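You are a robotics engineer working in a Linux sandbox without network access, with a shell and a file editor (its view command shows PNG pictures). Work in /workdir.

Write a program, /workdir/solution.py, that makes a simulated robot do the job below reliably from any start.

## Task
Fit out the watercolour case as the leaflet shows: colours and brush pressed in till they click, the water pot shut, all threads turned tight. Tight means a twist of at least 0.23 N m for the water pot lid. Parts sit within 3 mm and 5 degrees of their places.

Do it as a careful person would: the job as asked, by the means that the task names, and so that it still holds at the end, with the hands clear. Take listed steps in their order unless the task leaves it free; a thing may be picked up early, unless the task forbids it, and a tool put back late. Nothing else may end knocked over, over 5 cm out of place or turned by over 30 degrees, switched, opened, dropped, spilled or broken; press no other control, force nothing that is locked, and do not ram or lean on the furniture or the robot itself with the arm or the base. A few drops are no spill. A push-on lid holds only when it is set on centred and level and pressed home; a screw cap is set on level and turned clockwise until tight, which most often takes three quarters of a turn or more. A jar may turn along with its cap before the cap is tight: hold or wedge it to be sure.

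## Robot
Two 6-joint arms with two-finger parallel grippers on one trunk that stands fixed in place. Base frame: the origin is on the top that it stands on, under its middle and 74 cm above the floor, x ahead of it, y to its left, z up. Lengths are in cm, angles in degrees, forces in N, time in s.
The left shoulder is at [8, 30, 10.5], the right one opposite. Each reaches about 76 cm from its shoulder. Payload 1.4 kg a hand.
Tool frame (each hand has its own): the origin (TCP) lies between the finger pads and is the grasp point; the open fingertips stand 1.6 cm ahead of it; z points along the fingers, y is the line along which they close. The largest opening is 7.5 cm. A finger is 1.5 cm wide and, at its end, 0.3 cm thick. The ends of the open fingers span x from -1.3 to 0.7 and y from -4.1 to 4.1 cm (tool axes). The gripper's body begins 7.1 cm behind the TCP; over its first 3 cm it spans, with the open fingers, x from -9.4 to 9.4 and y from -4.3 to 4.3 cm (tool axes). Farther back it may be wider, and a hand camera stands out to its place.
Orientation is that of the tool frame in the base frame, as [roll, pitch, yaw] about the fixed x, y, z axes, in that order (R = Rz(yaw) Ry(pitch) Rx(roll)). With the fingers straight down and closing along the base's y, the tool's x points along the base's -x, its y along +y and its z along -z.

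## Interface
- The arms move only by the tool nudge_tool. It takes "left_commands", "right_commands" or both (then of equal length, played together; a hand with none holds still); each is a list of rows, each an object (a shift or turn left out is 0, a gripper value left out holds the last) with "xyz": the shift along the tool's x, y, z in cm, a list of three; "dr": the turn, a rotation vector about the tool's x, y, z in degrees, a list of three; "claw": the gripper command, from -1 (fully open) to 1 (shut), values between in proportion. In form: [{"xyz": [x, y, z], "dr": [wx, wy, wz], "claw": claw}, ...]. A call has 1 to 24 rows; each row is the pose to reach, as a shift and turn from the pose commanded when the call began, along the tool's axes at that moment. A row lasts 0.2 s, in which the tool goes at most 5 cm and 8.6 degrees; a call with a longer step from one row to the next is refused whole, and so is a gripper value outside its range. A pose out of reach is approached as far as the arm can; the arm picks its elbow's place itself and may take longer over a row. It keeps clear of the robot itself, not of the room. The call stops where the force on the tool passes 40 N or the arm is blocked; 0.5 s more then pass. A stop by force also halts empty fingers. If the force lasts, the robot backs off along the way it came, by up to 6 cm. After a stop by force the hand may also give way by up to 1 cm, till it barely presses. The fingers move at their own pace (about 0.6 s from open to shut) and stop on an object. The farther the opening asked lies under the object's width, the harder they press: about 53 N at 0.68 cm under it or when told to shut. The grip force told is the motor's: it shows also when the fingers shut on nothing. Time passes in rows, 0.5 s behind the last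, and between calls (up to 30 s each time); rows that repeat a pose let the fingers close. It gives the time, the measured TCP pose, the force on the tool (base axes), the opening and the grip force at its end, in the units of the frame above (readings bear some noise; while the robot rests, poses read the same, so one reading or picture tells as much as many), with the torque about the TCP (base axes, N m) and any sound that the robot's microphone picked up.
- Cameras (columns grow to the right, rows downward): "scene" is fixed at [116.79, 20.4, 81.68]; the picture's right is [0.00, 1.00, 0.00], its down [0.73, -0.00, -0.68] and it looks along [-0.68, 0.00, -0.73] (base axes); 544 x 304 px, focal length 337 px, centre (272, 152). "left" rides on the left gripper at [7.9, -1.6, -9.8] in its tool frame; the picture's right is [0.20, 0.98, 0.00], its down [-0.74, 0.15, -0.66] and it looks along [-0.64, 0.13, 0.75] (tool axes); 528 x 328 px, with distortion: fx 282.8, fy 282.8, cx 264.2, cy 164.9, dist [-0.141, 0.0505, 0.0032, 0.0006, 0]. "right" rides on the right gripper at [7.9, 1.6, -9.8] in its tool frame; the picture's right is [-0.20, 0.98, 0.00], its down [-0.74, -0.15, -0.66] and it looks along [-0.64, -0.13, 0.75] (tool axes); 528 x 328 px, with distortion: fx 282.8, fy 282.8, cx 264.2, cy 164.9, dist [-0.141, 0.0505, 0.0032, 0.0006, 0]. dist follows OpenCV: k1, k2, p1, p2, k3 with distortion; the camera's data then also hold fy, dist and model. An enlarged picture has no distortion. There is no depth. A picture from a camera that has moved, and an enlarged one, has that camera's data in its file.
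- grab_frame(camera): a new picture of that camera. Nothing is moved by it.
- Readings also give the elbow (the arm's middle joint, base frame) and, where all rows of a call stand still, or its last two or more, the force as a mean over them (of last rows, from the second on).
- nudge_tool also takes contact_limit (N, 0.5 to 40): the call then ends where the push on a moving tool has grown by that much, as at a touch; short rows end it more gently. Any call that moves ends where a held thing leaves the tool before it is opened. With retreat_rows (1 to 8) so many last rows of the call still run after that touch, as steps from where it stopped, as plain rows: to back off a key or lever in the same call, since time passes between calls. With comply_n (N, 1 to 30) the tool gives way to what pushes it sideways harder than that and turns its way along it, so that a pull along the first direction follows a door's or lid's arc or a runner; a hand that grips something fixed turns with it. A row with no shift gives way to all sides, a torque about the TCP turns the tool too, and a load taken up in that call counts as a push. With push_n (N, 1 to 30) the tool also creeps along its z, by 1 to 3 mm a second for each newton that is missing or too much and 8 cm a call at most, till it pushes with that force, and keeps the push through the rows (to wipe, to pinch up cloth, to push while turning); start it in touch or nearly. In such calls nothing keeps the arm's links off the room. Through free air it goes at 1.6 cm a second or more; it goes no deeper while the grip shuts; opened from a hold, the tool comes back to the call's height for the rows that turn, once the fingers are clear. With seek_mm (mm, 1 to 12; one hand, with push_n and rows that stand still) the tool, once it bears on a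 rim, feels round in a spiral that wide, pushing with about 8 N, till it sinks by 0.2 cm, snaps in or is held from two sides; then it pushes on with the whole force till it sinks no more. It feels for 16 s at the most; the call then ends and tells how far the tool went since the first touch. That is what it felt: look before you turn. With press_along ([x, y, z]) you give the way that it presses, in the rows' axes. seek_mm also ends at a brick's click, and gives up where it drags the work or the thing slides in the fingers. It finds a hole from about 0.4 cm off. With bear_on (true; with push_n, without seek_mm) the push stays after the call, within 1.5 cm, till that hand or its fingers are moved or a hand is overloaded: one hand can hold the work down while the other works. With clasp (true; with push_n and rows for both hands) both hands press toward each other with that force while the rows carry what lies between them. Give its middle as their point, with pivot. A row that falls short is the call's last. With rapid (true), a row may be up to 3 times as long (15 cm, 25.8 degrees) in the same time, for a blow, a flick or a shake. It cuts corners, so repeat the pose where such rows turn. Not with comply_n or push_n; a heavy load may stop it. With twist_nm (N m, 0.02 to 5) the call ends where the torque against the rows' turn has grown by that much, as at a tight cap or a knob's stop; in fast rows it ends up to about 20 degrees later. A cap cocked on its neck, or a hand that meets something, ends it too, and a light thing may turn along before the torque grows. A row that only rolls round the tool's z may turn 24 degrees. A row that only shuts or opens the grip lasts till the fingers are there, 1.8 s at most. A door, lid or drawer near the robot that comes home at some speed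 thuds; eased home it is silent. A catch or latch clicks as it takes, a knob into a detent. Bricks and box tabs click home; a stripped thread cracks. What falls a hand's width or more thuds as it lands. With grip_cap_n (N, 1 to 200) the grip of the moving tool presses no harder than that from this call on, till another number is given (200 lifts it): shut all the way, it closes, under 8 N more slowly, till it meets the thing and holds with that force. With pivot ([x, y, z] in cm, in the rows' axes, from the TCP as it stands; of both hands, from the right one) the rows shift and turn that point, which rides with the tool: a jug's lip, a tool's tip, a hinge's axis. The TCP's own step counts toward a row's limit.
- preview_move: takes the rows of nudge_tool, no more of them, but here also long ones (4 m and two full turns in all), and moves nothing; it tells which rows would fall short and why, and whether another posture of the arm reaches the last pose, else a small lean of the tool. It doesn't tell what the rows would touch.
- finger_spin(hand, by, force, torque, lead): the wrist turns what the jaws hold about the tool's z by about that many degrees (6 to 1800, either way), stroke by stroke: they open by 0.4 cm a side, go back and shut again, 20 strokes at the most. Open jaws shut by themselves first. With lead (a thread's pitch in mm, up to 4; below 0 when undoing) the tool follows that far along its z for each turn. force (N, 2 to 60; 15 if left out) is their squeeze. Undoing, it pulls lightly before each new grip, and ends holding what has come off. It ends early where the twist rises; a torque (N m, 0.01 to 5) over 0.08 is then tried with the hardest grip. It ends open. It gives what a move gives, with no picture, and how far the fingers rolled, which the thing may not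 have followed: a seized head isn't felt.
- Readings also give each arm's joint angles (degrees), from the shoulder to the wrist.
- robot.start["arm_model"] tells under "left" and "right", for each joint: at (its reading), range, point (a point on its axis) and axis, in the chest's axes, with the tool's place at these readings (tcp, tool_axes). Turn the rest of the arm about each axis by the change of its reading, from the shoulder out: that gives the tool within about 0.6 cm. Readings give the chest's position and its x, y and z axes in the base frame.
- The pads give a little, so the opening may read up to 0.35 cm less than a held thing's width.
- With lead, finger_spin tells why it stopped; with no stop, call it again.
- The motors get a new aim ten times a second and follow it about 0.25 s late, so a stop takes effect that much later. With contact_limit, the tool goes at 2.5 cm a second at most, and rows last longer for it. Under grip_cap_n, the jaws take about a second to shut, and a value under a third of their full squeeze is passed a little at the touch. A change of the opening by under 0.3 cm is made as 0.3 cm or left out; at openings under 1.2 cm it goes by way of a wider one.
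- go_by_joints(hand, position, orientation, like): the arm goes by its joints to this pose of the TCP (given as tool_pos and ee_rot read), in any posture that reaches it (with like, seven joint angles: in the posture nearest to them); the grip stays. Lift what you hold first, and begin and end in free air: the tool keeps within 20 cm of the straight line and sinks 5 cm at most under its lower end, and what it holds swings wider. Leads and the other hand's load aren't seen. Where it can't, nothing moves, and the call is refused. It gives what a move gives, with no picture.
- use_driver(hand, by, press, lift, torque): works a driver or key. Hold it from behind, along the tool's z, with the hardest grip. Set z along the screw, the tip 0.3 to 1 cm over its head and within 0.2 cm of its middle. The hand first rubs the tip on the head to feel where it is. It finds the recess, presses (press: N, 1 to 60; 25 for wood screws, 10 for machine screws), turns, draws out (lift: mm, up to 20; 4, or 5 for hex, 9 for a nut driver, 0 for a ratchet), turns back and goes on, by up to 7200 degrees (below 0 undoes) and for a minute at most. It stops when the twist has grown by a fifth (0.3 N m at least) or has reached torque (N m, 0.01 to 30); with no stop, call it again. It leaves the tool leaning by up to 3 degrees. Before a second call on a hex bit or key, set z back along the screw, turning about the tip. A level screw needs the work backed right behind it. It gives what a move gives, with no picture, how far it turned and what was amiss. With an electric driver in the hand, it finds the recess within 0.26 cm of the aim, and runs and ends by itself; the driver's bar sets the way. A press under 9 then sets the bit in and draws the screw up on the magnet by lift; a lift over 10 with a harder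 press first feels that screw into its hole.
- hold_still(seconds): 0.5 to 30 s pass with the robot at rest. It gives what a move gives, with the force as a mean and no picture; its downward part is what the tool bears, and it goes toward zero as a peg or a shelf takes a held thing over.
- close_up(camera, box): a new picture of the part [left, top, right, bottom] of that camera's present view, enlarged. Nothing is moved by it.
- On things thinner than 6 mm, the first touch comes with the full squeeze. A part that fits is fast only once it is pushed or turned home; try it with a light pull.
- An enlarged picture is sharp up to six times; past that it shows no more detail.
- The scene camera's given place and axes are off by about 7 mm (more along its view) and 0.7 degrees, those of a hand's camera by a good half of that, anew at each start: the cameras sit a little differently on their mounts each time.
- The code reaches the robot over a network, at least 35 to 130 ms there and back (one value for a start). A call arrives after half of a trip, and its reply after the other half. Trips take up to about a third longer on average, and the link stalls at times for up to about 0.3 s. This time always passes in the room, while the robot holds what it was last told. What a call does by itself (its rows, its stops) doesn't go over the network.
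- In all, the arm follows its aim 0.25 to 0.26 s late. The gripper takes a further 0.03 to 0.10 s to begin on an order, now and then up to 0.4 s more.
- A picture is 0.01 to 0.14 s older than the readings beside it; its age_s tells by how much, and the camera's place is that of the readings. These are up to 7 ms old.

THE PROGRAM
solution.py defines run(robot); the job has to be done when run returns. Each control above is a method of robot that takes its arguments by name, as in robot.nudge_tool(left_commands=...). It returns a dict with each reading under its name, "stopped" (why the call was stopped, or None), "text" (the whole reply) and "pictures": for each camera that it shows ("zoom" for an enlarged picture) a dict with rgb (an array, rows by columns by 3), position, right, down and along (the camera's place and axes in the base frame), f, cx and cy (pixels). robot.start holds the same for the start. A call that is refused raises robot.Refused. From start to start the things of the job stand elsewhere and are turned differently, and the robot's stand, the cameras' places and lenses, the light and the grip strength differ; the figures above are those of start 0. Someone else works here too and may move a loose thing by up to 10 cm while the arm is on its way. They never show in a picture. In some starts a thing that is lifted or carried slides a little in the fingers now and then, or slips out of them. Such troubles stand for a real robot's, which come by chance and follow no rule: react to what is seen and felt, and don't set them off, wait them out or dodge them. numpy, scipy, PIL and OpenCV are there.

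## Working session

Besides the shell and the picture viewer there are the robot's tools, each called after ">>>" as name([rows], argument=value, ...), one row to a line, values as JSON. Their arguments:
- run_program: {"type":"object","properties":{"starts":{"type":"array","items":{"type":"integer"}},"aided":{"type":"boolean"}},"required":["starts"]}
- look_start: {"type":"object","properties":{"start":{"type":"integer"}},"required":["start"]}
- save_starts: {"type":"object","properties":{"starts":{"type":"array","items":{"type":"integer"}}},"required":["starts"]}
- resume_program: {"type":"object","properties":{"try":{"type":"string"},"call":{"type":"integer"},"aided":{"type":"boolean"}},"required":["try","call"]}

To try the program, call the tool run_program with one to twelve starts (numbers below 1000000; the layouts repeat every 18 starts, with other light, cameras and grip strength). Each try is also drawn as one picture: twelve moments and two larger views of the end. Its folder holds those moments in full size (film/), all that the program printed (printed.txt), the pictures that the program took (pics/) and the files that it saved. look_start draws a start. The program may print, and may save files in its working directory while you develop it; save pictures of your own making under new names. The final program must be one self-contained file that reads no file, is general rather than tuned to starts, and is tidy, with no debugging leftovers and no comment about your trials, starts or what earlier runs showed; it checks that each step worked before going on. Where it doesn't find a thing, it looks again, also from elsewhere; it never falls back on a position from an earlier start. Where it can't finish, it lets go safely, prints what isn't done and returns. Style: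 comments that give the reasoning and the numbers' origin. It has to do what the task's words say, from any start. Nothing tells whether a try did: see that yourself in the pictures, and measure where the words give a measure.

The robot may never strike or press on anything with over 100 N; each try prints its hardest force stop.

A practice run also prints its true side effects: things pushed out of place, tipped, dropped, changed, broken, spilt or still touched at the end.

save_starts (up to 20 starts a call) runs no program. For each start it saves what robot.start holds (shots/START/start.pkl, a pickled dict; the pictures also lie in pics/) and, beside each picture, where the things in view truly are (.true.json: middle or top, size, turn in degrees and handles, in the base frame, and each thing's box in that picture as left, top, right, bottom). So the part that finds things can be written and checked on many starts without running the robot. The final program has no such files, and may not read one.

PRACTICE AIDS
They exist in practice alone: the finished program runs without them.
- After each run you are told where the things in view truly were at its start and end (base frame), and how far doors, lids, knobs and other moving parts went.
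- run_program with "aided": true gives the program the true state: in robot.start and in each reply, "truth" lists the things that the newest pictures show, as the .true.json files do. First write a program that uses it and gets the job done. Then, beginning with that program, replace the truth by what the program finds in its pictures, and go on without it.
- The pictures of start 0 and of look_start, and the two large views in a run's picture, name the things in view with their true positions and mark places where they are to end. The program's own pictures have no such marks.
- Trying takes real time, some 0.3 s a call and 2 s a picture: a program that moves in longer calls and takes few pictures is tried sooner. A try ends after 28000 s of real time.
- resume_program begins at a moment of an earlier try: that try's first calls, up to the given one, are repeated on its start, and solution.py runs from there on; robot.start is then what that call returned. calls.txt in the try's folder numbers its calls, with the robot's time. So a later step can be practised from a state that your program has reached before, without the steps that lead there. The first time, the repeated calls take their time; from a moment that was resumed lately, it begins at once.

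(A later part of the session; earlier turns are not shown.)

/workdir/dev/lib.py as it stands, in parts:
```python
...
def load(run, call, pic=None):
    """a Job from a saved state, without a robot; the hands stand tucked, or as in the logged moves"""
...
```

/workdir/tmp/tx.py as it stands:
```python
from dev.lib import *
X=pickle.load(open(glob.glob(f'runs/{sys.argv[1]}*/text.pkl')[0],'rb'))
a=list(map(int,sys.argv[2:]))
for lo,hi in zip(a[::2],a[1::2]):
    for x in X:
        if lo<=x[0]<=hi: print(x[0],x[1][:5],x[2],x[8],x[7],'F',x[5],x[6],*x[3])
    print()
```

>>> run_program(starts=[67,68,70,71], aided=true)

```text
start 67: the program ran to its end; ended at 751 s after 599 calls; force stops 0; side effects: none; picture: runs/047_start67/film.png
truly, at the start (base frame, cm): watercolour case middle [42.7, -32.5, 1.5], turned -36.0 degrees; water pot middle [63.4, -42.1, 2.2], turned -43.0 degrees; watercolour block middle [19.9, -31.9, 0.8], turned -97.0 degrees; watercolour block middle [24.6, 1.1, 0.8], turned -66.0 degrees; watercolour block middle [26.9, -10.9, 0.8], turned -20.0 degrees; watercolour block middle [49.2, -57.5, 0.8], turned -31.0 degrees; watercolour block middle [36.6, -12.8, 0.8], turned -77.0 degrees; watercolour block middle [57.4, -63.7, 0.8], turned -77.0 degrees; watercolour block middle [17.9, -26.3, 0.8], turned -41.0 degrees; watercolour block middle [27.9, -16.6, 0.8], turned -56.0 degrees; watercolour block middle [39.5, -52.5, 0.8], turned -84.0 degrees; watercolour block middle [26.9, -3.6, 0.8], turned -53.0 degrees; water pot lid middle [64.9, -53.7, 0.7], turned 142.0 degrees; travel brush middle [59.7, -28.6, 1.8], turned -35.0 degrees; etching press drive gear middle [44.0, 36.9, 7.0], turned to 0.0 degrees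 (shut 0.0, open 360.0); etching press roller middle [59.1, 52.0, 16.3], turned to 0.0 degrees (shut 0.0, open 360.0)
truly, at the end (base frame, cm): watercolour case middle [42.7, -32.5, 1.5], turned -36.0 degrees; water pot middle [52.3, -36.3, 3.8], turned 26.0 degrees; watercolour block middle [36.4, -22.5, 1.9], turned -36.0 degrees; watercolour block middle [39.6, -24.8, 1.9], turned 143.0 degrees; watercolour block middle [42.7, -27.1, 1.9], turned -36.0 degrees; watercolour block middle [45.9, -29.4, 1.9], turned -36.0 degrees; watercolour block middle [49.0, -31.7, 1.9], turned 144.0 degrees; watercolour block middle [33.4, -26.7, 1.9], turned -35.0 degrees; watercolour block middle [36.5, -29.0, 1.9], turned -35.0 degrees; watercolour block middle [39.7, -31.3, 1.9], turned -36.0 degrees; watercolour block middle [42.8, -33.6, 1.9], turned -36.0 degrees; watercolour block middle [46.0, -35.9, 1.9], turned -35.0 degrees; water pot lid middle [52.3, -36.3, 5.9], turned 38.0 degrees; travel brush middle [39.2, -36.9, 2.7], turned -36.0 degrees; etching press drive gear middle [44.0, 36.9, 7.0], turned to 0.0 degrees (shut 0.0, open 360.0)
truly, parts that move: etching press drive gear turns from 0 (shut) to 360 (open) degrees: 0 at the start, 0 to 0 on the way, 0 at the end; etching press roller turns from 0 (shut) to 360 (open) degrees: 0 at the start, 0 to 0 on the way, 0 at the end

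== 0 0 survey == 38 44 purple . 38 pick r35 t10 == 65 78 pink . 65 pick r51 t20 == 93 108 red . 93 pick r29 t5 == 127 142 orange . 127 pick r36 t5 . 157 press_on_top click_in: the orange doesn't click
 . 170 pick r34 t5  . slid 183 orange [ 0.68  0.04 -0.18  0.   21.    0.  ]
 == 200 223 yellow . 200 pick r14 t5 == 223 248 black . 223 pick r34 t10 . 226 search black . 228 pick r29 t10 == 254 284 brown . 254 pick r40 t5 == 280 314 green . 280 pick r26 t0 == 312 346 teal . 312 pick r13 t0 == 346 382 blue . 346 drag blue [ 57. -64.] t36 [-10.   7.] . 358 pick r49 t20 . 361 pick r53 t30 == 388 435 brush . 388 pick r54 t30
== 418 468 ready_other_hand . 444 look_at_case 
== 446 522 shut_pot . 446 pick r59 t35 . 462 set_down pot . 471 pick r64 t45 . 488 set_down lid . 495 pick r31 t0 . 539 tighten  0.10 0.03 -0.02 -0.02 0.03 0.11 0.17 0.25 0.35 0.40
== 562 706 seat_pot . 562 set_down shut pot . 569 pick r25 t20 . 580 look_at_case  0.68,0.10,0.01,-0.22
== 597 745 clear_offAll parts are in place.
calls 599 cpu 41

start 68: the program ran to its end; ended at 1092 s after 768 calls; force stops 0; side effects: pancase lid is still touched; picture: runs/047_start68/film.png
truly, at the start (base frame, cm): watercolour case middle [48.3, -39.6, 1.5], turned -48.0 degrees; water pot middle [69.9, -42.1, 2.2], turned -45.0 degrees; watercolour block middle [31.2, -30.9, 0.8], turned -80.0 degrees; watercolour block middle [30.2, -12.7, 0.8], turned -6.0 degrees; watercolour block middle [34.7, -20.0, 0.8], turned -26.0 degrees; watercolour block middle [51.4, -60.3, 0.8], turned -49.0 degrees; watercolour block middle [44.4, -18.4, 0.8], turned -45.0 degrees; watercolour block middle [66.0, -68.0, 0.8], turned -73.0 degrees; watercolour block middle [22.1, -29.2, 0.8], turned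 -45.0 degrees; watercolour block middle [35.9, -27.4, 0.8], turned -63.0 degrees; watercolour block middle [47.3, -58.2, 0.8], turned -48.0 degrees; watercolour block middle [18.8, -25.4, 0.8], turned -49.0 degrees; water pot lid middle [61.8, -53.0, 0.7], turned 128.0 degrees; travel brush middle [54.0, -25.1, 1.8], turned -38.0 degrees; etching press drive gear middle [51.1, 29.8, 7.0], turned to 0.0 degrees (shut 0.0, open 360.0); etching press roller middle [66.2, 45.0, 16.3], turned to 0.0 degrees (shut 0.0, open 360.0)
truly, at the end (base frame, cm): watercolour case middle [48.2, -39.8, 1.5], turned -48.0 degrees; water pot middle [20.8, -42.8, 2.2], turned 46.0 degrees; watercolour block middle [44.2, -28.7, 1.9], turned -48.0 degrees; watercolour block middle [46.8, -31.6, 1.9], turned -48.0 degrees; watercolour block middle [49.4, -34.5, 1.9], turned -48.0 degrees; watercolour block middle [52.1, -37.4, 1.9], turned -48.0 degrees; watercolour block middle [54.7, -40.3, 1.9], turned -48.0 degrees; watercolour block middle [40.4, -32.2, 1.9], turned -48.0 degrees; watercolour block middle [43.0, -35.1, 1.9], turned -48.0 degrees; watercolour block middle [45.6, -38.0, 1.9], turned -48.0 degrees; watercolour block middle [48.2, -40.9, 1.9], turned -49.0 degrees; watercolour block middle [50.8, -43.8, 1.9], turned -48.0 degrees; water pot lid middle [22.5, -20.8, 21.2], turned 15.0 degrees; travel brush middle [44.0, -43.4, 2.7], turned -48.0 degrees; brush rest middle [53.5, -24.7, 0.9], turned -38.0 degrees; watercolour leaflet middle [67.0, -13.8, 13.3], turned -54.0 degrees
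truly, parts that move: etching press drive gear turns from 0 (shut) to 360 (open) degrees: 0 at the start, 0 to 0 on the way, 0 at the end; etching press roller turns from 0 (shut) to 360 (open) degrees: 0 at the start, 0 to 0 on the way, 0 at the end

== 0 0 survey == 36 44 purple . 36 pick r40 t20 == 61 79 pink . 61 pick r55 t25 == 94 118 red . 94 pick r30 t10 == 122 148 orange . 122 pick r30 t5 == 145 174 yellow . 145 pick r25 t0 == 176 205 black . 176 pick r14 t10 == 203 243 brown . 203 pick r51 t15 == 227 273 green . 227 pick r30 t5 == 255 301 teal . 255 pick r16 t0 == 291 341 blue . 291 drag blue [ 66. -68.] t60 [-10.   6.] . 299 pick r60 t40 . 301 drag blue [ 58. -63.] t36 [-10.   6.] . 310 pick r49 t15 . 313 pick r52 t25 . 340 press_on_top  == 349 427 brush . 349 pick r49 t15
== 373 455 ready_other_hand . 399 look_at_case 
== 401 511 shut_pot . 401 pick r66 t50 . 415 set_down pot  . slid 419 pot [-0.02  0.   -0.42  0.    0.    0.  ]
 . 423 pick r61 t35 . 428 pick r61 t45 . 441 set_down lid . 448 pick r31 t0shut_pot: the grip missed the lid
 . 477 search shut pot . 531 pick r22 t0  . slid 542 lid [ -0.08   0.     0.11   0.   -25.    -0.  ]
shut_pot: the grip missed the lid
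 . 560 search shut pot . 615 pick r28 t0shut_pot: the grip missed the lid
 . 640 search shut pot . 702 pick r18 t0  . slid 719 lid [ -0.05   0.     0.13  -0.   -15.     0.  ]
 . 749 tighten   . slid 753 shut pot [ -1.62  -0.04  -0.42   0.   -25.     0.  ]
shut_pot: the robot refused: it found no way there; nothing moved

== 760 1086 clear_off . 760 set_down shut potclear_off: the robot refused: it found no way there; nothing moved
 . 762 set_down shut potclear_off: the robot refused: it found no way there; nothing moved
 . 764 set_down shut potclear_off: the robot refused: it found no way there; nothing moved
 . 766 set_down shut potclear_off: the robot refused: it found no way there; nothing moved
Not in place: shut pot
calls 768 cpu 53

start 70: the program ran to its end; ended at 791 s after 628 calls; force stops 1, the hardest at 40 N; side effects: none; picture: runs/047_start70/film.png
truly, at the start (base frame, cm): watercolour case middle [43.3, -33.7, 1.5], turned -42.0 degrees; water pot middle [59.9, -46.7, 2.2], turned -67.0 degrees; watercolour block middle [21.7, -27.3, 0.8], turned -72.0 degrees; watercolour block middle [30.1, -6.7, 0.8], turned -43.0 degrees; watercolour block middle [38.5, -7.4, 0.8], turned -36.0 degrees; watercolour block middle [48.6, -57.8, 0.8], turned -45.0 degrees; watercolour block middle [37.4, -14.0, 0.8], turned -26.0 degrees; watercolour block middle [63.1, -61.6, 0.8], turned -31.0 degrees; watercolour block middle [28.3, -12.4, 0.8], turned -41.0 degrees; watercolour block middle [21.8, -19.7, 0.8], turned -20.0 degrees; watercolour block middle [40.4, -52.0, 0.8], turned -50.0 degrees; watercolour block middle [9.8, -15.6, 0.8], turned -33.0 degrees; water pot lid middle [68.7, -50.3, 0.7], turned 126.0 degrees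; travel brush middle [59.0, -31.7, 1.8], turned -42.0 degrees; etching press drive gear middle [44.0, 36.9, 7.0], turned to 0.0 degrees (shut 0.0, open 360.0); etching press roller middle [59.1, 52.0, 16.3], turned to 0.0 degrees (shut 0.0, open 360.0)
truly, at the end (base frame, cm): watercolour case middle [43.2, -33.6, 1.5], turned -42.0 degrees; water pot middle [52.4, -38.5, 3.8], turned 85.0 degrees; watercolour block middle [38.1, -23.1, 1.9], turned -42.0 degrees; watercolour block middle [41.0, -25.7, 1.9], turned -42.0 degrees; watercolour block middle [43.9, -28.3, 1.9], turned -42.0 degrees; watercolour block middle [46.8, -30.9, 1.9], turned -42.0 degrees; watercolour block middle [49.7, -33.5, 1.9], turned -42.0 degrees; watercolour block middle [34.6, -26.9, 1.9], turned -42.0 degrees; watercolour block middle [37.5, -29.5, 1.9], turned 138.0 degrees; watercolour block middle [40.4, -32.1, 1.9], turned -42.0 degrees; watercolour block middle [43.3, -34.7, 1.9], turned -42.0 degrees; watercolour block middle [46.2, -37.4, 1.9], turned 137.0 degrees; water pot lid middle [52.4, -38.5, 5.9], turned -117.0 degrees; travel brush middle [39.3, -37.6, 2.7], turned -43.0 degrees; etching press drive gear middle [44.0, 36.9, 7.0], turned to 0.0 degrees (shut 0.0, open 360.0)
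truly, parts that move: etching press drive gear turns from 0 (shut) to 360 (open) degrees: 0 at the start, 0 to 0 on the way, 0 at the end; etching press roller turns from 0 (shut) to 360 (open) degrees: 0 at the start, 0 to 0 on the way, 0 at the end

== 0 0 survey == 34 40 purple . 34 pick r35 t15 == 62 74 pink . 62 pick r51 t20 == 94 107 red . 94 pick r40 t5 . 97 pick r32 t5 . 134 press_on_top  == 143 155 orange . 143 pick r34 t5 == 168 182 yellow . 168 pick r16 t0 == 198 212 black . 198 pick r15 t10  STOP 199 215.4 stopped in row 13 (right hand): the arm was blocked (arm near the robot's body); the commanded pose is now the measured one
click_in: the arm was stopped: stopped in row 13 (right hand): the arm was blocked (arm near the robot's body); the commanded pose is now the measured one
 . 202 pick r15 t10 . 204 pick r15 t5 == 241 268 brown . 241 pick r41 t5  . slid 251 brown [ 0.11  0.04 -0.02  0.    4.    0.  ]
 == 271 297 green . 271 pick r19 t0  STOP 296 324.9 stopped in row 2 (right hand): the force on the tool passed its limit at 40 N (the readings are from after the stop); the commanded pose is now the measured one
 == 300 329 teal . 300 pick r28 t0 == 324 359 blue . 324 pick r65 t50 . 339 set_down blue . 347 pick r31 t0 == 371 420 brush . 371 pick r53 t30
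== 408 457 ready_other_hand . 432 look_at_case 
== 434 504 shut_pot . 434 pick r56 t30 . 444 set_down pot . 451 drag lid [ 69. -50.] t48 [-11.   4.] . 465 pick r54 t25 . 468 pick r60 t40 . 476 set_down lid . 483 pick r31 t0 . 524 tighten  0.06 0.19 0.23 0.36
== 539 683 seat_pot . 539 set_down shut pot . 547 pick r25 t20 . 559 look_at_case seat_pot: the shut pot doesn't go into its place
 . 590 set_down shut pot . 597 pick r31 t20 . 610 look_at_case  0.89,-0.00,0.10,-0.16
== 627 788 clear_offAll parts are in place.
calls 628 cpu 41

start 71: the program ran to its end; ended at 802 s after 612 calls; force stops 0; side effects: none; picture: runs/047_start71/film.png
truly, at the start (base frame, cm): watercolour case middle [43.7, -33.8, 1.5], turned -38.0 degrees; water pot middle [60.9, -43.9, 2.2], turned -24.0 degrees; watercolour block middle [21.7, -30.0, 0.8], turned -60.0 degrees; watercolour block middle [23.5, -20.4, 0.8], turned -22.0 degrees; watercolour block middle [23.5, -9.2, 0.8], turned -25.0 degrees; watercolour block middle [46.0, -56.9, 0.8], turned -20.0 degrees; watercolour block middle [25.7, -13.2, 0.8], turned -47.0 degrees; watercolour block middle [72.9, -55.5, 0.8], turned -76.0 degrees; watercolour block middle [15.3, -21.8, 0.8], turned -24.0 degrees; watercolour block middle [46.9, -14.6, 0.8], turned -89.0 degrees; watercolour block middle [41.4, -50.1, 0.8], turned -60.0 degrees; watercolour block middle [20.4, -24.7, 0.8], turned -37.0 degrees; water pot lid middle [61.5, -59.2, 0.7], turned 132.0 degrees; travel brush middle [56.7, -27.2, 1.8], turned -51.0 degrees; etching press drive gear middle [44.0, 36.9, 7.0], turned to 0.0 degrees (shut 0.0, open 360.0); etching press roller middle [59.1, 52.0, 16.3], turned to 0.0 degrees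 (shut 0.0, open 360.0)
truly, at the end (base frame, cm): watercolour case middle [43.7, -33.8, 1.5], turned -38.0 degrees; water pot middle [53.3, -38.0, 3.8], turned 12.0 degrees; watercolour block middle [37.8, -23.6, 1.9], turned -38.0 degrees; watercolour block middle [40.9, -26.0, 1.9], turned -38.0 degrees; watercolour block middle [44.0, -28.4, 1.9], turned -38.0 degrees; watercolour block middle [47.0, -30.8, 1.9], turned -38.0 degrees; watercolour block middle [50.1, -33.2, 1.9], turned 142.0 degrees; watercolour block middle [34.6, -27.7, 1.9], turned -38.0 degrees; watercolour block middle [37.7, -30.1, 1.9], turned -38.0 degrees; watercolour block middle [40.7, -32.5, 1.9], turned -38.0 degrees; watercolour block middle [43.8, -34.9, 1.9], turned -38.0 degrees; watercolour block middle [46.9, -37.3, 1.9], turned -38.0 degrees; water pot lid middle [53.3, -38.0, 5.9], turned 46.0 degrees; travel brush middle [40.1, -38.1, 2.7], turned -38.0 degrees; etching press drive gear middle [44.0, 36.9, 7.0], turned to 0.0 degrees (shut 0.0, open 360.0)
truly, parts that move: etching press drive gear turns from 0 (shut) to 360 (open) degrees: 0 at the start, 0 to 0 on the way, 0 at the end; etching press roller turns from 0 (shut) to 360 (open) degrees: 0 at the start, 0 to 0 on the way, 0 at the end

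== 0 0 survey == 36 44 purple . 36 pick r26 t10 == 72 91 pink . 72 pick r48 t15 == 109 132 red . 109 pick r27 t5 == 137 164 orange . 137 pick r20 t0 == 176 207 yellow . 176 pick r16 t0 == 205 241 black . 205 pick r15 t5 . 208 search black . 218 pick r19 t5 == 242 274 brown . 242 pick r41 t5 == 264 297 green . 264 pick r44 t10 == 292 329 teal . 292 pick r13 t5  . slid 302 teal [ 0.1   0.02 -0.03 -0.    6.   -0.  ]
 == 318 360 blue . 318 drag blue [ 73. -55.] t60 [-11.   4.] . 326 pick r59 t40 . 328 pick r61 t45 . 342 set_down blue . 349 pick r31 t0 == 374 438 brush . 374 pick r50 t20
== 395 464 ready_other_hand . 419 look_at_case 
== 421 512 shut_pot . 421 pick r57 t30 . 433 set_down pot . 441 pick r63 t40 . 453 set_down lid . 463 pick r31 t0 . 474 search pot . 525 tighten  0.03 0.22 0.30 0.38
== 542 702 seat_pot . 542 set_down shut pot . 549 pick r25 t20 . 559 look_at_case seat_pot: the shut pot doesn't go into its place
 . 577 set_down shut pot . 584 pick r31 t20 . 595 look_at_case  0.84,-0.13,0.02,-0.25
== 611 799 clear_offAll parts are in place.
calls 612 cpu 44
```

```bash
cd /workdir && ./py tmp/tx.py 047_start68 448 480 | cut -c1-150; ./py tmp/tx.py 047_start68 548 562 | cut -c1-150;  ./py tmp/tx.py 047_start68 630 642 | cut -c1-150; cat tmp/show.py tmp/tr.py
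```

```text
448 nudge 595.9 follow [ 33.1  -16.17   5.7 ] F [-1.4, -0.2, -2.5] 4.95
449 nudge 599.3 follow [ 33.27 -15.51   5.59] F [-4.0, -3.3, -1.1] 5.85
450 previ None hover [ 33.19 -15.56   5.61] F None None
451 grab_ None _logged [ 33.19 -15.56   5.61] F None None
452 nudge 600.8 follow [ 33.2  -15.7    3.26] F [-0.5, 0.3, 1.7] 5.85
453 nudge 601.8 follow [ 33.11 -15.71   1.78] F [0.6, 1.1, 4.4] 5.85
454 nudge 603.3 set_opening [ 33.14 -15.69   1.75] F [1.1, 1.9, 6.5] 4.06
455 nudge 604.7 follow [ 33.18 -15.63   5.78] F [-0.6, 0.0, -3.0] 4.06
456 nudge 607.7 follow [ 32.29 -46.93  13.23] F [1.2, 0.4, -2.6] 4.06
457 grab_ None _logged [ 32.29 -46.93  13.23] F None None
458 nudge 609.7 follow [ 32.77 -46.4    7.64] F [0.6, 1.0, 2.5] 4.06
459 grab_ None _logged [ 32.77 -46.4    7.64] F None None
460 nudge 610.9 follow [ 32.69 -46.39   6.44] F [0.9, 0.4, 1.8] 4.06
461 nudge 611.9 follow [ 32.55 -46.51   6.49] F [-0.9, 0.2, -0.7] 4.06
462 nudge 612.9 follow [ 32.61 -46.43   6.49] F [-0.4, -0.6, -0.7] 4.06
463 nudge 614.1 follow [ 32.64 -46.52   6.17] F [1.1, 0.2, 8.4] 4.06
464 nudge 614.9 bear [ 32.6  -46.52   6.1 ] F [-0.8, 1.7, 8.7] 4.06
465 nudge 620.3 follow [ 30.15 -45.94   6.21] F [-1.8, -1.5, 15.7] 4.06
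466 nudge 622.9 follow [ 30.51 -44.52   6.09] F [0.4, 2.8, 16.7] 4.06
467 nudge 623.7 relax [ 30.52 -44.41   6.29] F [-0.9, 0.1, 3.0] 4.06
468 nudge 624.7 set_opening [ 30.41 -44.29   6.41] F [-0.1, 1.1, 0.5] 5.76
469 nudge 630.1 follow [ 30.52 -44.29   5.82] F [4.1, -2.5, 1.7] 5.76
470 nudge 632.9 follow [ 30.62 -44.24   5.69] F [4.5, -2.6, 1.3] 5.76
471 nudge 633.9 follow [ 30.52 -44.39   5.73] F [5.2, -0.4, 0.8] 5.76
472 nudge 634.8 follow [ 30.44 -44.37   5.71] F [4.3, -2.4, -0.2] 5.76
473 nudge 635.8 follow [ 30.23 -44.38   5.7 ] F [3.9, -1.5, 0.6] 5.76
474 nudge 637.0 set_opening [ 30.13 -44.32   5.79] F [4.1, -2.3, 1.0] 0.37
475 nudge 638.0 set_opening [ 30.12 -44.38   5.82] F [4.5, -2.2, 0.2] 1.28
476 nudge 639.4 follow [ 30.17 -44.38   9.81] F [-0.4, -0.1, -2.4] 1.28
477 hold_ 640.5 attempt [ 30.09 -44.39   9.85] F [0.5, -0.2, -2.7] 1.28
478 go_by 641.3 command [ 30.03 -44.39   9.76] F [-0.6, -0.5, 0.4] 1.28
479 nudge 643.9 follow [ 25.5  -47.36  15.65] F [1.0, 1.3, -3.1] 1.28
480 grab_ None _logged [ 25.5  -47.36  15.65] F None None

548 nudge 732.9 follow [ 28.76 -43.33   6.51] F [0.7, 2.0, 11.1] 4.05
549 nudge 733.9 bear [ 28.74 -43.24   6.42] F [0.8, 1.0, 9.7] 4.05
550 nudge 739.3 follow [ 30.86 -45.1    6.2 ] F [5.4, -2.2, 14.2] 4.05
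551 nudge 742.3 follow [ 28.67 -46.03   6.1 ] F [0.9, -4.3, 13.8] 4.05
552 nudge 743.3 relax [ 28.97 -46.02   6.4 ] F [0.6, -1.2, 3.9] 4.05
553 nudge 744.2 set_opening [ 29.06 -46.     6.49] F [1.4, -1.0, 2.8] 5.85
554 nudge 749.7 follow [ 29.59 -45.46   5.73] F [4.5, -2.7, 0.6] 5.85
555 nudge 753.2 follow [ 29.46 -45.67   5.57] F [4.9, -1.7, 0.1] 5.85
556 nudge 754.2 follow [ 29.52 -45.72   5.66] F [-2.2, 0.5, -2.9] 5.85
557 nudge 755.4 set_opening [ 29.53 -45.74   5.72] F [-2.3, 0.7, -2.2] 0.0
558 nudge 756.4 set_opening [ 29.55 -45.75   5.74] F [-2.3, 0.3, -2.8] 0.8
559 nudge 757.8 follow [ 29.6  -45.76   9.75] F [0.0, 0.0, -2.8] 0.8
560 hold_ 758.9 attempt [ 29.53 -45.72   9.78] F [-0.5, -0.1, -3.5] 0.8
561 go_by 759.7 command [ 29.52 -45.7    9.75] F [-0.1, 0.1, 0.2] 0.8
562 nudge 762.7 follow [ 21.57 -44.82  15.68] F [-0.3, 1.6, -3.8] 0.8

630 nudge 857.3 follow [ 22.02 -43.88   6.23] F [-2.2, -2.6, 15.6] 4.05
631 nudge 860.1 follow [ 22.69 -42.24   6.16] F [-0.6, 2.2, 17.9] 4.03
632 nudge 860.8 relax [ 22.71 -42.06   6.35] F [-0.8, 1.2, 2.4] 4.05
633 nudge 861.8 set_opening [ 22.67 -41.91   6.46] F [-0.5, 0.6, 0.6] 5.85
634 nudge 867.5 follow [ 22.55 -41.93   5.75] F [3.4, -2.8, 0.4] 5.85
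635 nudge 870.6 follow [ 22.52 -41.87   5.73] F [3.2, -2.0, 0.9] 5.85
636 nudge 871.6 follow [ 22.54 -41.95   5.69] F [-0.5, -1.0, 2.5] 5.85
637 nudge 872.8 set_opening [ 22.62 -41.99   5.74] F [1.9, -0.4, 3.1] 0.39
638 nudge 874.1 set_opening [ 22.62 -41.99   5.73] F [0.8, -0.3, 2.3] 1.19
639 nudge 875.5 follow [ 22.7  -42.01   9.76] F [0.5, 0.4, -3.0] 1.19
640 hold_ 876.6 attempt [ 22.66 -41.99   9.78] F [-0.4, 0.4, -2.5] 1.19
641 go_by 877.4 command [ 22.62 -41.97   9.73] F [-0.4, -0.1, -0.1] 1.19
642 nudge 881.0 follow [ 17.82 -41.87  15.69] F [1.5, 1.4, -3.2] 1.19

from dev.lib import *
# usage: show.py run tag [first last]   (run like 027_start41)
L=[l for l in pickle.load(open(glob.glob(f'runs/{sys.argv[1]}*/log.pkl')[0],'rb')) if l[0]=='pic' and sys.argv[2] in l[4]]
a,b=(int(x) for x in sys.argv[3:5]) if len(sys.argv)>3 else (0,12)
ims=[]
for k,l in enumerate(L[a:b]):
    im=l[1]['rgb'].copy(); cv2.putText(im,'%d t%.0f'%(a+k,l[9]),(4,16),0,0.6,(255,0,0),2); ims.append(im)
print(len(L));wr(tile(ims,3))
from dev.lib import *
# changes of the true places over a run
P=pics(sys.argv[1]); keys=sys.argv[2:]
last={}
for p in P:
    for t in p[10] or []:
        if any(k==t['name'].split()[-1] for k in keys):
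            now=(*t['centre'],t.get('yaw'),t.get('tilt'))
            if t['name'] not in last or np.abs(np.array(now[:3])-last[t['name']][:3]).max()>0.25: print('%.0f'%p[9],p[4],p[8],t['name'],now); last[t['name']]=now
```

View /workdir/runs/047_start68/film.png

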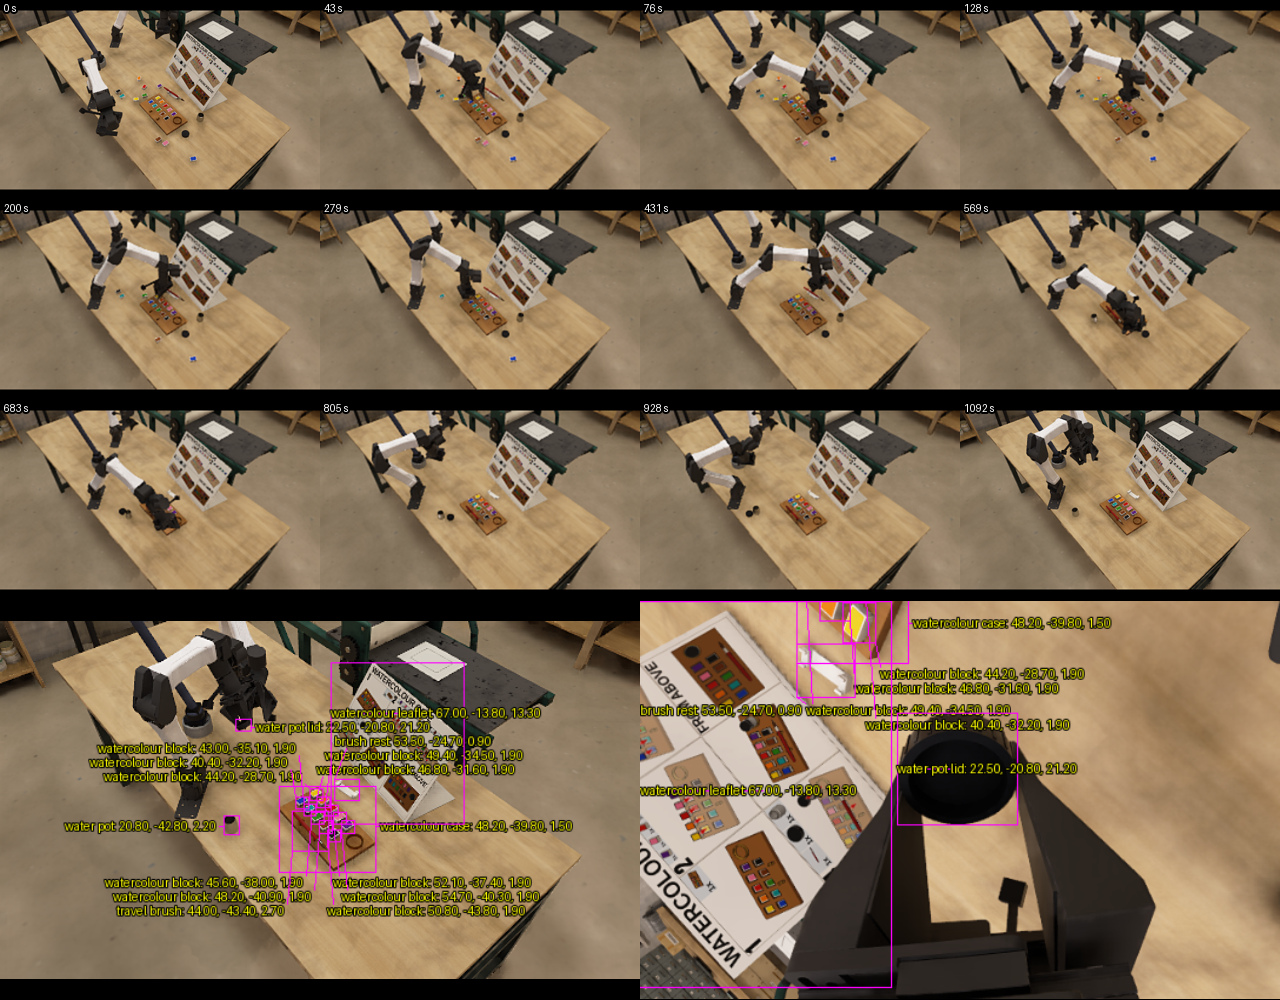

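```bash
cd /workdir && ./py tmp/tr.py 047_start68 lid pot | cut -c1-150 | head -40; ./py tmp/show.py 047_start68 shut_pot 0 15
```

```text
11 survey None water pot (69.9, -42.1, 2.2, -45.0, 0)
11 survey None water pot lid (61.8, -53.0, 0.7, 128.0, 0)
542 shut_pot pot water pot (32.1, -46.3, 6.2, 15.0, 0)
561 shut_pot None water pot (32.5, -46.1, 2.2, 15.0, 0)
590 shut_pot lid water pot lid (33.7, -15.5, 4.6, -142.0, 0)
599 shut_pot None water pot lid (33.3, -15.5, 0.7, -141.0, 0)
608 shut_pot lid water pot lid (32.2, -46.6, 12.2, -117.0, 0)
610 shut_pot lid water pot lid (32.8, -46.0, 6.6, -116.0, 3)
644 shut_pot None water pot (28.6, -43.6, 2.2, 72.0, 0)
644 shut_pot None water pot lid (24.5, -40.8, 0.7, 70.0, 180)
723 shut_pot lid water pot lid (28.5, -43.8, 12.2, 179.0, 179)
725 shut_pot lid water pot lid (28.5, -43.6, 6.7, 180.0, 177)
763 shut_pot None water pot (24.4, -44.5, 2.2, 37.0, 0)
763 shut_pot None water pot lid (29.9, -44.6, 0.7, -31.0, 180)
847 shut_pot lid water pot lid (24.7, -44.5, 12.1, 39.0, 180)
849 shut_pot lid water pot lid (24.5, -44.5, 6.7, 40.0, 177)
881 shut_pot None water pot (21.2, -41.2, 2.2, 150.0, 0)
881 shut_pot None water pot lid (17.2, -43.1, 0.7, -167.0, 180)
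997 shut_pot lid water pot lid (21.3, -40.9, 12.1, 53.0, 179)
999 shut_pot lid water pot lid (21.1, -41.2, 6.6, 54.0, 177)
1063 shut_pot shut pot water pot (20.8, -42.8, 2.2, 46.0, 0)
1063 shut_pot shut pot water pot lid (22.2, -42.5, 13.2, 134.0, 179)
1076 shut_pot shut pot water pot lid (21.9, -17.6, 19.8, 22.0, 149)
81
```

View /workdir/tmp/a.png

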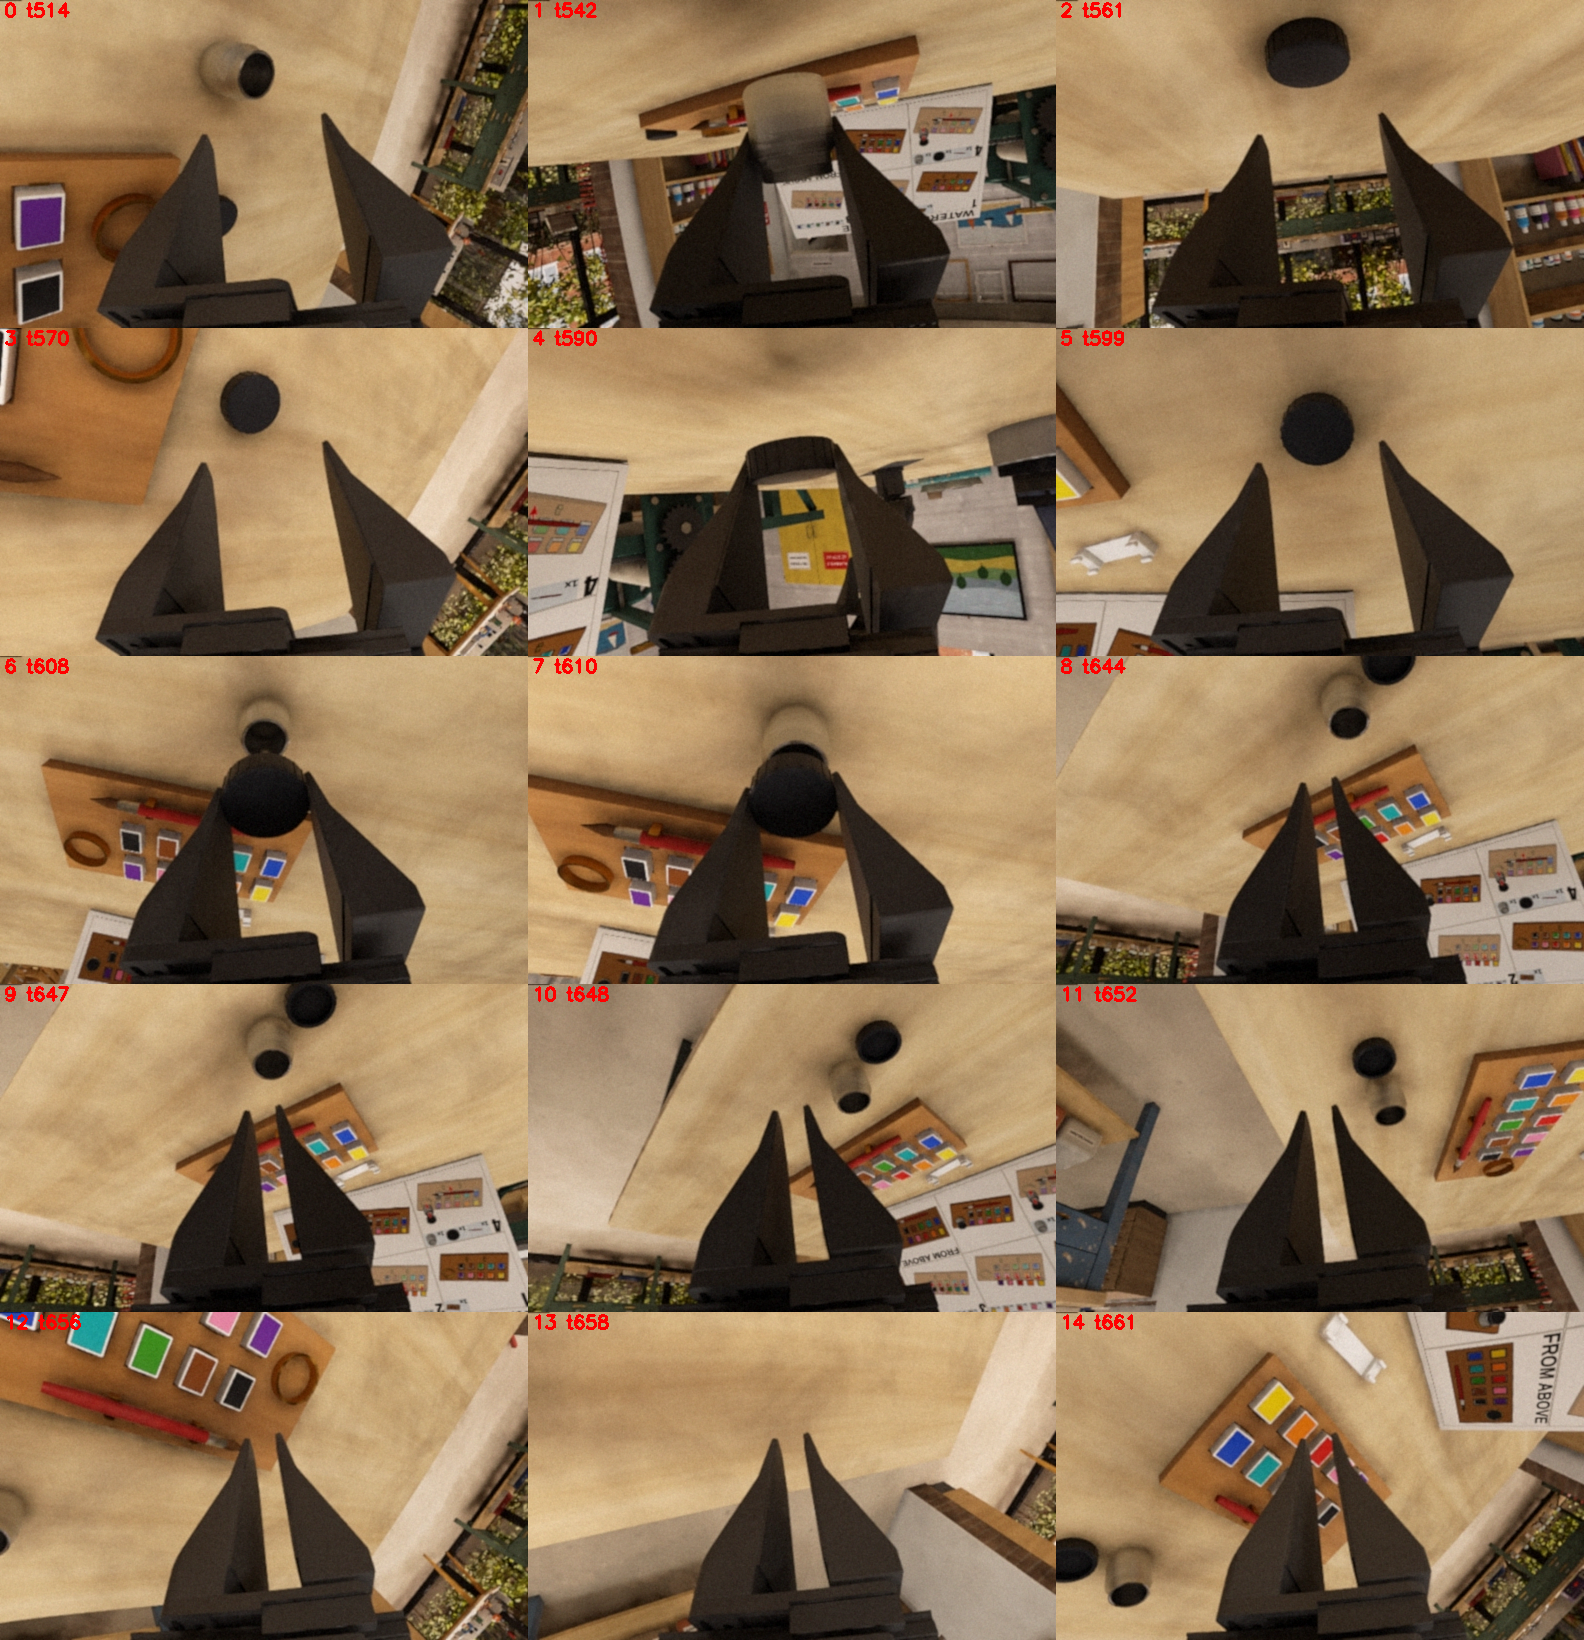

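```bash
cd /workdir && cat > tmp/q30.py <<'EOF'
from dev.lib import *
for run in sorted(glob.glob('runs/04[1-9]*/text.pkl'))+sorted(glob.glob('runs/05*/text.pkl')):
    T=pickle.load(open(run,'rb'))
    # first bear before a long follow with lid width
    ks=[i for i,t in enumerate(T) if t[8]=='bear' and t[6] and 3.9<t[6]<4.2 and T[i+1][8]=='follow' and T[i+1][2] and T[i+1][2]-t[2]>2.5]
    if not ks: continue
    print(run[5:-9])
    k=ks[0]
    print('   pre z', ' '.join('%.2f/%.0f'%(T[i][7][2],T[i][5][2]) for i in (k-2,k-1,k) if T[i][5]), end=' | ')
    for k in ks[:4]:
        j=k+1
        s=''
        while T[j][8]=='follow': s+='(%.1f %.1f z%.2f)'%(*(T[j][7]-T[k][7])[:2],T[j][7][2]); j+=1
        print(s,end=' | ')
    print()
EOF
./py tmp/q30.py
```

```text
041_start54
   pre z 6.51/0 5.89/4 5.83/9 | (-0.2 -0.1 z5.66)(-0.3 -0.0 z5.55) | (0.1 -0.3 z5.52)(-0.1 -0.3 z5.43) | (-0.1 -0.1 z5.22)(-0.4 0.2 z5.19) | (-0.2 -0.2 z5.29)(-0.5 0.1 z5.21) | 
042_start56
   pre z 6.54/-1 6.20/6 6.18/10 | (-0.2 1.2 z6.07)(0.7 0.9 z6.01) | (-0.1 -0.3 z5.50)(-0.2 0.1 z5.41) | (0.1 0.1 z5.34)(0.2 0.3 z5.27) | 
042_start61
   pre z 6.40/0 6.25/8 6.23/10 | (-1.0 -0.0 z5.74)(-0.8 0.3 z5.69) | (0.0 -0.5 z5.43)(-0.3 -0.3 z5.30) | (0.1 0.2 z5.30)(0.2 0.2 z5.19) | 
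044_start58
   pre z 6.47/3 5.88/6 5.86/9 | (-0.1 -0.1 z5.64)(-0.1 0.1 z5.57) | (-0.2 -0.2 z5.39)(-0.2 0.0 z5.34) | (-0.3 -0.2 z5.29)(-0.5 0.2 z5.27) | 
044_start64
   pre z 6.53/-3 6.23/6 6.21/10 | (-0.0 -0.2 z5.73)(-0.2 0.1 z5.65) | (-0.1 -0.0 z5.55)(-0.1 0.2 z5.44) | (-0.4 -0.0 z5.33)(-0.5 0.5 z5.25) | 
044_start69
   pre z 6.61/3 6.17/4 6.11/8 | (0.1 -0.3 z5.65)(-0.3 -0.1 z5.54) | (-0.1 0.1 z5.55)(-0.0 0.3 z5.44) | (-0.3 -0.1 z5.35)(-0.5 0.4 z5.29) | 
045_start59
   pre z 6.63/-1 6.10/2 5.83/6 | (0.0 -0.4 z5.65)(-0.3 -0.3 z5.58) | (-0.0 -0.0 z5.65)(-0.1 0.1 z5.53) | (-0.5 -0.6 z5.46)(-1.0 0.6 z5.43) | (-0.4 -0.3 z5.47)(-0.5 0.5 z5.41) | 
045_start62
   pre z 6.50/-0 5.94/2 5.85/8 | (-0.1 0.0 z5.64)(-0.2 0.1 z5.58) | (-0.1 -0.1 z5.53)(-0.2 -0.1 z5.49) | (-0.3 -0.1 z5.34)(-0.4 0.4 z5.31) | (-0.3 -0.1 z5.32)(-0.4 0.2 z5.27) | 
045_start65
   pre z 6.56/2 5.96/4 5.83/9 | (-0.2 -0.1 z5.71)(-0.3 -0.1 z5.55) | (0.0 -0.0 z5.35)(-0.1 -0.1 z5.29) | (-0.1 -0.5 z5.22)(-0.4 0.1 z5.19) | 
045_start84
   pre z 6.39/-2 6.21/9 6.20/11 | (0.4 -0.8 z5.78)(-0.1 -0.8 z5.70) | (0.2 -0.2 z5.47)(0.0 -0.4 z5.39) | (-0.3 0.2 z5.26)(-0.2 -0.1 z5.23) | 
047_start67
   pre z 6.57/1 6.02/7 5.94/10 | (0.7 -1.2 z5.87)(0.5 -1.0 z5.59) | (-0.1 -0.4 z5.53)(-0.3 -0.3 z5.46) | (-0.0 -0.1 z5.23)(-0.1 -0.1 z5.16) | 
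047_start68
   pre z 6.49/-1 6.17/8 6.10/9 | (-2.5 0.6 z6.21)(-2.1 2.0 z6.09) | (2.1 -1.9 z6.20)(-0.1 -2.8 z6.10) | (-2.4 0.9 z6.23)(-1.7 2.6 z6.16) | (1.3 -0.4 z6.19)(0.3 -1.4 z6.09) | 
047_start70
   pre z 6.39/-0 6.06/6 6.05/10 | (0.5 -1.2 z5.68)(-0.2 -0.7 z5.55) | (-0.1 -0.5 z5.60)(-0.5 -0.3 z5.50) | (-0.1 0.1 z5.26)(-0.5 -0.0 z5.16) | 
047_start71
   pre z 6.43/-1 5.73/4 5.66/10 | (0.0 -0.1 z5.47)(-0.2 -0.1 z5.33) | (0.0 -0.1 z5.55)(-0.1 -0.2 z5.44) | (0.1 -0.3 z5.19)(-0.2 0.1 z5.14) | 
```

```bash
cd /workdir && cat dev/lib.py | head -40; cat > tmp/q31.py <<'EOF'
from dev.lib import *
for run in sorted(glob.glob('runs/04[1-9]*/text.pkl'))+sorted(glob.glob('runs/05*/text.pkl')):
    T=pickle.load(open(run,'rb'))
    ks=[i for i,t in enumerate(T) if t[8]=='bear' and t[6] and 3.9<t[6]<4.2 and T[i+1][8]=='follow' and T[i+1][2] and T[i+1][2]-t[2]>2.5]
    if not ks: continue
    k=ks[0]; t0=T[k][2]
    P=[p for p in pickle.load(open(run.replace('text','log'),'rb')) if p[0]=='pic' and p[9]<t0 and p[8]=='lid']
    p=P[-1]; p0=P[-2]
    if not p[10]: continue
    tr={t['name']:t for t in p[10]}
    lid,pot=np.array(tr['water pot lid']['centre']),np.array(tr['water pot']['centre'])
    R=p[2][:3,:3]
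    off=lid+(T[k-2][7]-p[2][:3,3])-pot; off[2]=0
    off2=lid+(T[k][7]-p[2][:3,3])-pot; off2[2]=0
    elid=(p[2]@p[6])[:3,3]-lid+[0,0,.7]; epot=p[5]['pot'][:3,3]-pot+[0,0,2.2]
    print(run[5:-9],'z %.2f'%T[k][7][2],'off(tool) before',(off@R)[:2],'after',(off2@R)[:2],'err lid',elid@R,'pot',epot@R,'tilt',tr['water pot lid']['tilt'])
EOF
./py tmp/q31.py
```

```text
import glob,pickle,json,time,sys
exec(''.join(open(f).read() for f in sorted(glob.glob('/workdir/src/*.py'))))
np.set_printoptions(precision=2,suppress=True,linewidth=170)
def wr(im,f='tmp/a.png'): cv2.imwrite(f,np.ascontiguousarray(np.clip(im,0,255).astype(np.uint8)[...,::-1]))
def tile(ims,c):
    H=max(i.shape[0] for i in ims);W=max(i.shape[1] for i in ims)
    ims=[np.pad(i,((0,H-i.shape[0]),(0,W-i.shape[1]),(0,0))) for i in ims]
    ims+=[ims[0]*0]*(-len(ims)%c)
    return np.vstack([np.hstack(ims[i:i+c]) for i in range(0,len(ims),c)])
def things(s):
    d={}
    for c in ('scene','left','right'):
        for t in json.load(open(f'/workdir/shots/{s%18}/pics/000_{c}.true.json'))['things']:
            if 'size' in t: d.setdefault((t['name'],tuple(t['centre'])),t)
    return list(d.values())
def draw(im,v,P,col=(255,0,255),closed=True,k=1):
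    cv2.polylines(im,[np.round(np.clip((v.pixels(P)+.5)*k-.5,-3000,3000)*8).astype(np.int32)],closed,col,1,cv2.LINE_AA,3)
exec(open('/workdir/dev/layouts.py').read())
def vload(f):
    d=json.load(open(f[:-4]+'.json'));d['rgb']=cv2.imread(f)[...,::-1];return View(d)

class Fake:
    class Refused(Exception): pass
    def __init__(self, s): self.start = pickle.load(open(f'/workdir/shots/{s}/start.pkl', 'rb'))
def load(run, call, pic=None):
    """a Job from a saved state, without a robot; the hands stand tucked, or as in the logged moves"""
    d0 = glob.glob(f'/workdir/runs/{run}')[0]
    d = pickle.load(open(f'{d0}/state_{call:04d}.pkl' if call is not None else f'{d0}/state.pkl', 'rb'))
    w = Job(Fake(0)); side = d.pop('side')
    w.hand, w.other = sorted(w.hands.values(), key=lambda h: h.side != side)
    for s, v in d.pop('HANDS').items(): vars(w.hands[s]).update(v)
    vars(w).update(d)
    t = 1e9 if call is None else float(open(f'{d0}/calls.txt').read().splitlines()[max(call - 1, 0)].split()[1]) + .2
    for m in pickle.load(open(f'{d0}/moves.pkl', 'rb')):
        if m['t'] <= t: w.hands[m['side']].read = m['read']
    return w
def pics(run): return [l for l in pickle.load(open(glob.glob(f'/workdir/runs/{run}')[0] + '/log.pkl', 'rb')) if l[0] == 'pic']
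def why(w, poses, opening, without):
    """which obstacle limits each pose"""
    for T in poses:
041_start54 z 5.83 off(tool) before [-0.07 -0.04] after [-0.08 -0.02] err lid [ 0.   -0.03 -0.03] pot [-0.1  -0.03  0.01] tilt 3
042_start56 z 6.18 off(tool) before [-0.09 -0.09] after [-0.12 -0.04] err lid [0.06 0.25 0.02] pot [-0.04  0.16  0.  ] tilt 3
042_start61 z 6.23 off(tool) before [-0.09 -0.14] after [ 0.12 -0.17] err lid [ 0.16 -0.02 -0.04] pot [ 0.08 -0.11 -0.01] tilt 5
044_start58 z 5.86 off(tool) before [ 0.   -0.17] after [-0.07 -0.04] err lid [-0.03  0.05 -0.1 ] pot [-0.04 -0.06  0.  ] tilt 2
044_start64 z 6.21 off(tool) before [-0.1  -0.07] after [-0.04 -0.14] err lid [ 0.15 -0.09  0.01] pot [ 0.14 -0.17 -0.  ] tilt 1
044_start69 z 6.11 off(tool) before [0.   0.08] after [0.06 0.02] err lid [-0.12  0.05  0.06] pot [-0.13  0.12  0.  ] tilt 1
045_start59 z 5.83 off(tool) before [-0.13 -0.07] after [-0.12 -0.05] err lid [ 0.06 -0.14  0.13] pot [ 0.02 -0.22 -0.  ] tilt 1
045_start62 z 5.85 off(tool) before [ 0.04 -0.04] after [-0.04 -0.17] err lid [ 0.   -0.03  0.04] pot [ 0.07 -0.1  -0.  ] tilt 2
045_start65 z 5.83 off(tool) before [-0.05  0.11] after [-0.06  0.21] err lid [ 0.06 -0.12  0.02] pot [ 0.03 -0.03 -0.  ] tilt 2
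045_start84 z 6.20 off(tool) before [-0.06  0.12] after [0.15 0.03] err lid [-0.03 -0.07  0.02] pot [-0.04 -0.09  0.  ] tilt 5
047_start67 z 5.94 off(tool) before [ 0.13 -0.14] after [-0.02  0.11] err lid [-0.22  0.08  0.1 ] pot [-0.16  0.12 -0.  ] tilt 0
047_start68 z 6.10 off(tool) before [-0.12 -0.11] after [-0.03 -0.13] err lid [ 0.25 -0.13  0.01] pot [ 0.16 -0.2  -0.01] tilt 3
047_start70 z 6.05 off(tool) before [-0.1   0.06] after [-0.01  0.08] err lid [ 0.07 -0.11  0.06] pot [ 0.02 -0.01 -0.  ] tilt 2
047_start71 z 5.66 off(tool) before [ 0.03 -0.03] after [-0.02  0.06] err lid [-0.04 -0.06  0.06] pot [-0.02 -0.01  0.  ] tilt 1
```

```bash
cd /workdir && ./py tmp/tx.py 047_start68 744 762 | cut -c1-150; sed -n 745,764p runs/047_start68/calls.txt | cut -c1-120; ./py tmp/show.py 047_start68 shut_pot 75 81
```

```text
744 nudge 1051.7 bear [ 21.74 -43.58   5.32] F [1.2, -1.2, 8.2] 4.03
745 nudge 1057.1 follow [ 21.21 -43.4    5.3 ] F [0.8, -2.3, 16.9] 4.03
746 nudge 1059.9 follow [ 21.42 -43.09   5.21] F [1.1, 0.7, 15.8] 4.03
747 nudge 1060.9 relax [ 21.64 -43.01   5.4 ] F [1.0, -1.1, 2.2] 4.03
748 nudge 1062.7 follow [ 21.87 -43.2   13.46] F [-0.9, 3.6, -2.6] 4.03
749 grab_ None _logged [ 21.87 -43.19  13.51] F None None
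750 nudge 1067.0 follow [23.59 -5.95 17.17] F [0.9, -0.2, 2.1] 7.5
751 nudge 1072.4 follow [ 23.95 -27.68  16.08] F [-0.3, -0.6, -2.3] 4.03
752 nudge 1076.4 follow [ 21.88 -17.42  20.33] F [1.5, 1.5, 0.0] 4.03
753 grab_ None _logged [ 21.88 -17.42  20.33] F None None
754 nudge 1079.5 follow [ 21.78 -17.02  19.63] F [0.8, -4.7, -3.7] 4.03
755 nudge 1081.0 follow [ 21.65 -17.99  19.93] F [1.5, -5.6, -3.7] 4.03
756 nudge 1082.5 follow [ 22.57 -19.92  21.18] F [2.6, -28.6, -3.2] 4.03
757 hold_ 1085.1 move [ 22.6  -19.96  21.19] F [2.4, -27.7, -3.3] 4.03
760 hold_ 1086.4 attempt [ 22.61 -19.97  21.19] F [3.2, -27.5, -4.3] 4.03
762 hold_ 1087.7 attempt [ 22.62 -19.99  21.2 ] F [3.0, -27.4, -3.6] 4.03

745 1057.1 s nudge_tool
746 1059.9 s nudge_tool
747 1060.9 s nudge_tool
748 1062.7 s nudge_tool
749 1062.8 s grab_frame
750 1067.0 s nudge_tool
751 1072.4 s nudge_tool
752 1076.4 s nudge_tool
753 1076.5 s grab_frame
754 1079.5 s nudge_tool
755 1081.0 s nudge_tool
756 1082.5 s nudge_tool
757 1085.1 s hold_still
758 1086.4 s hold_still
759 1087.7 s hold_still
760 1088.9 s hold_still
761 1090.2 s hold_still
762 1091.5 s hold_still
81
```

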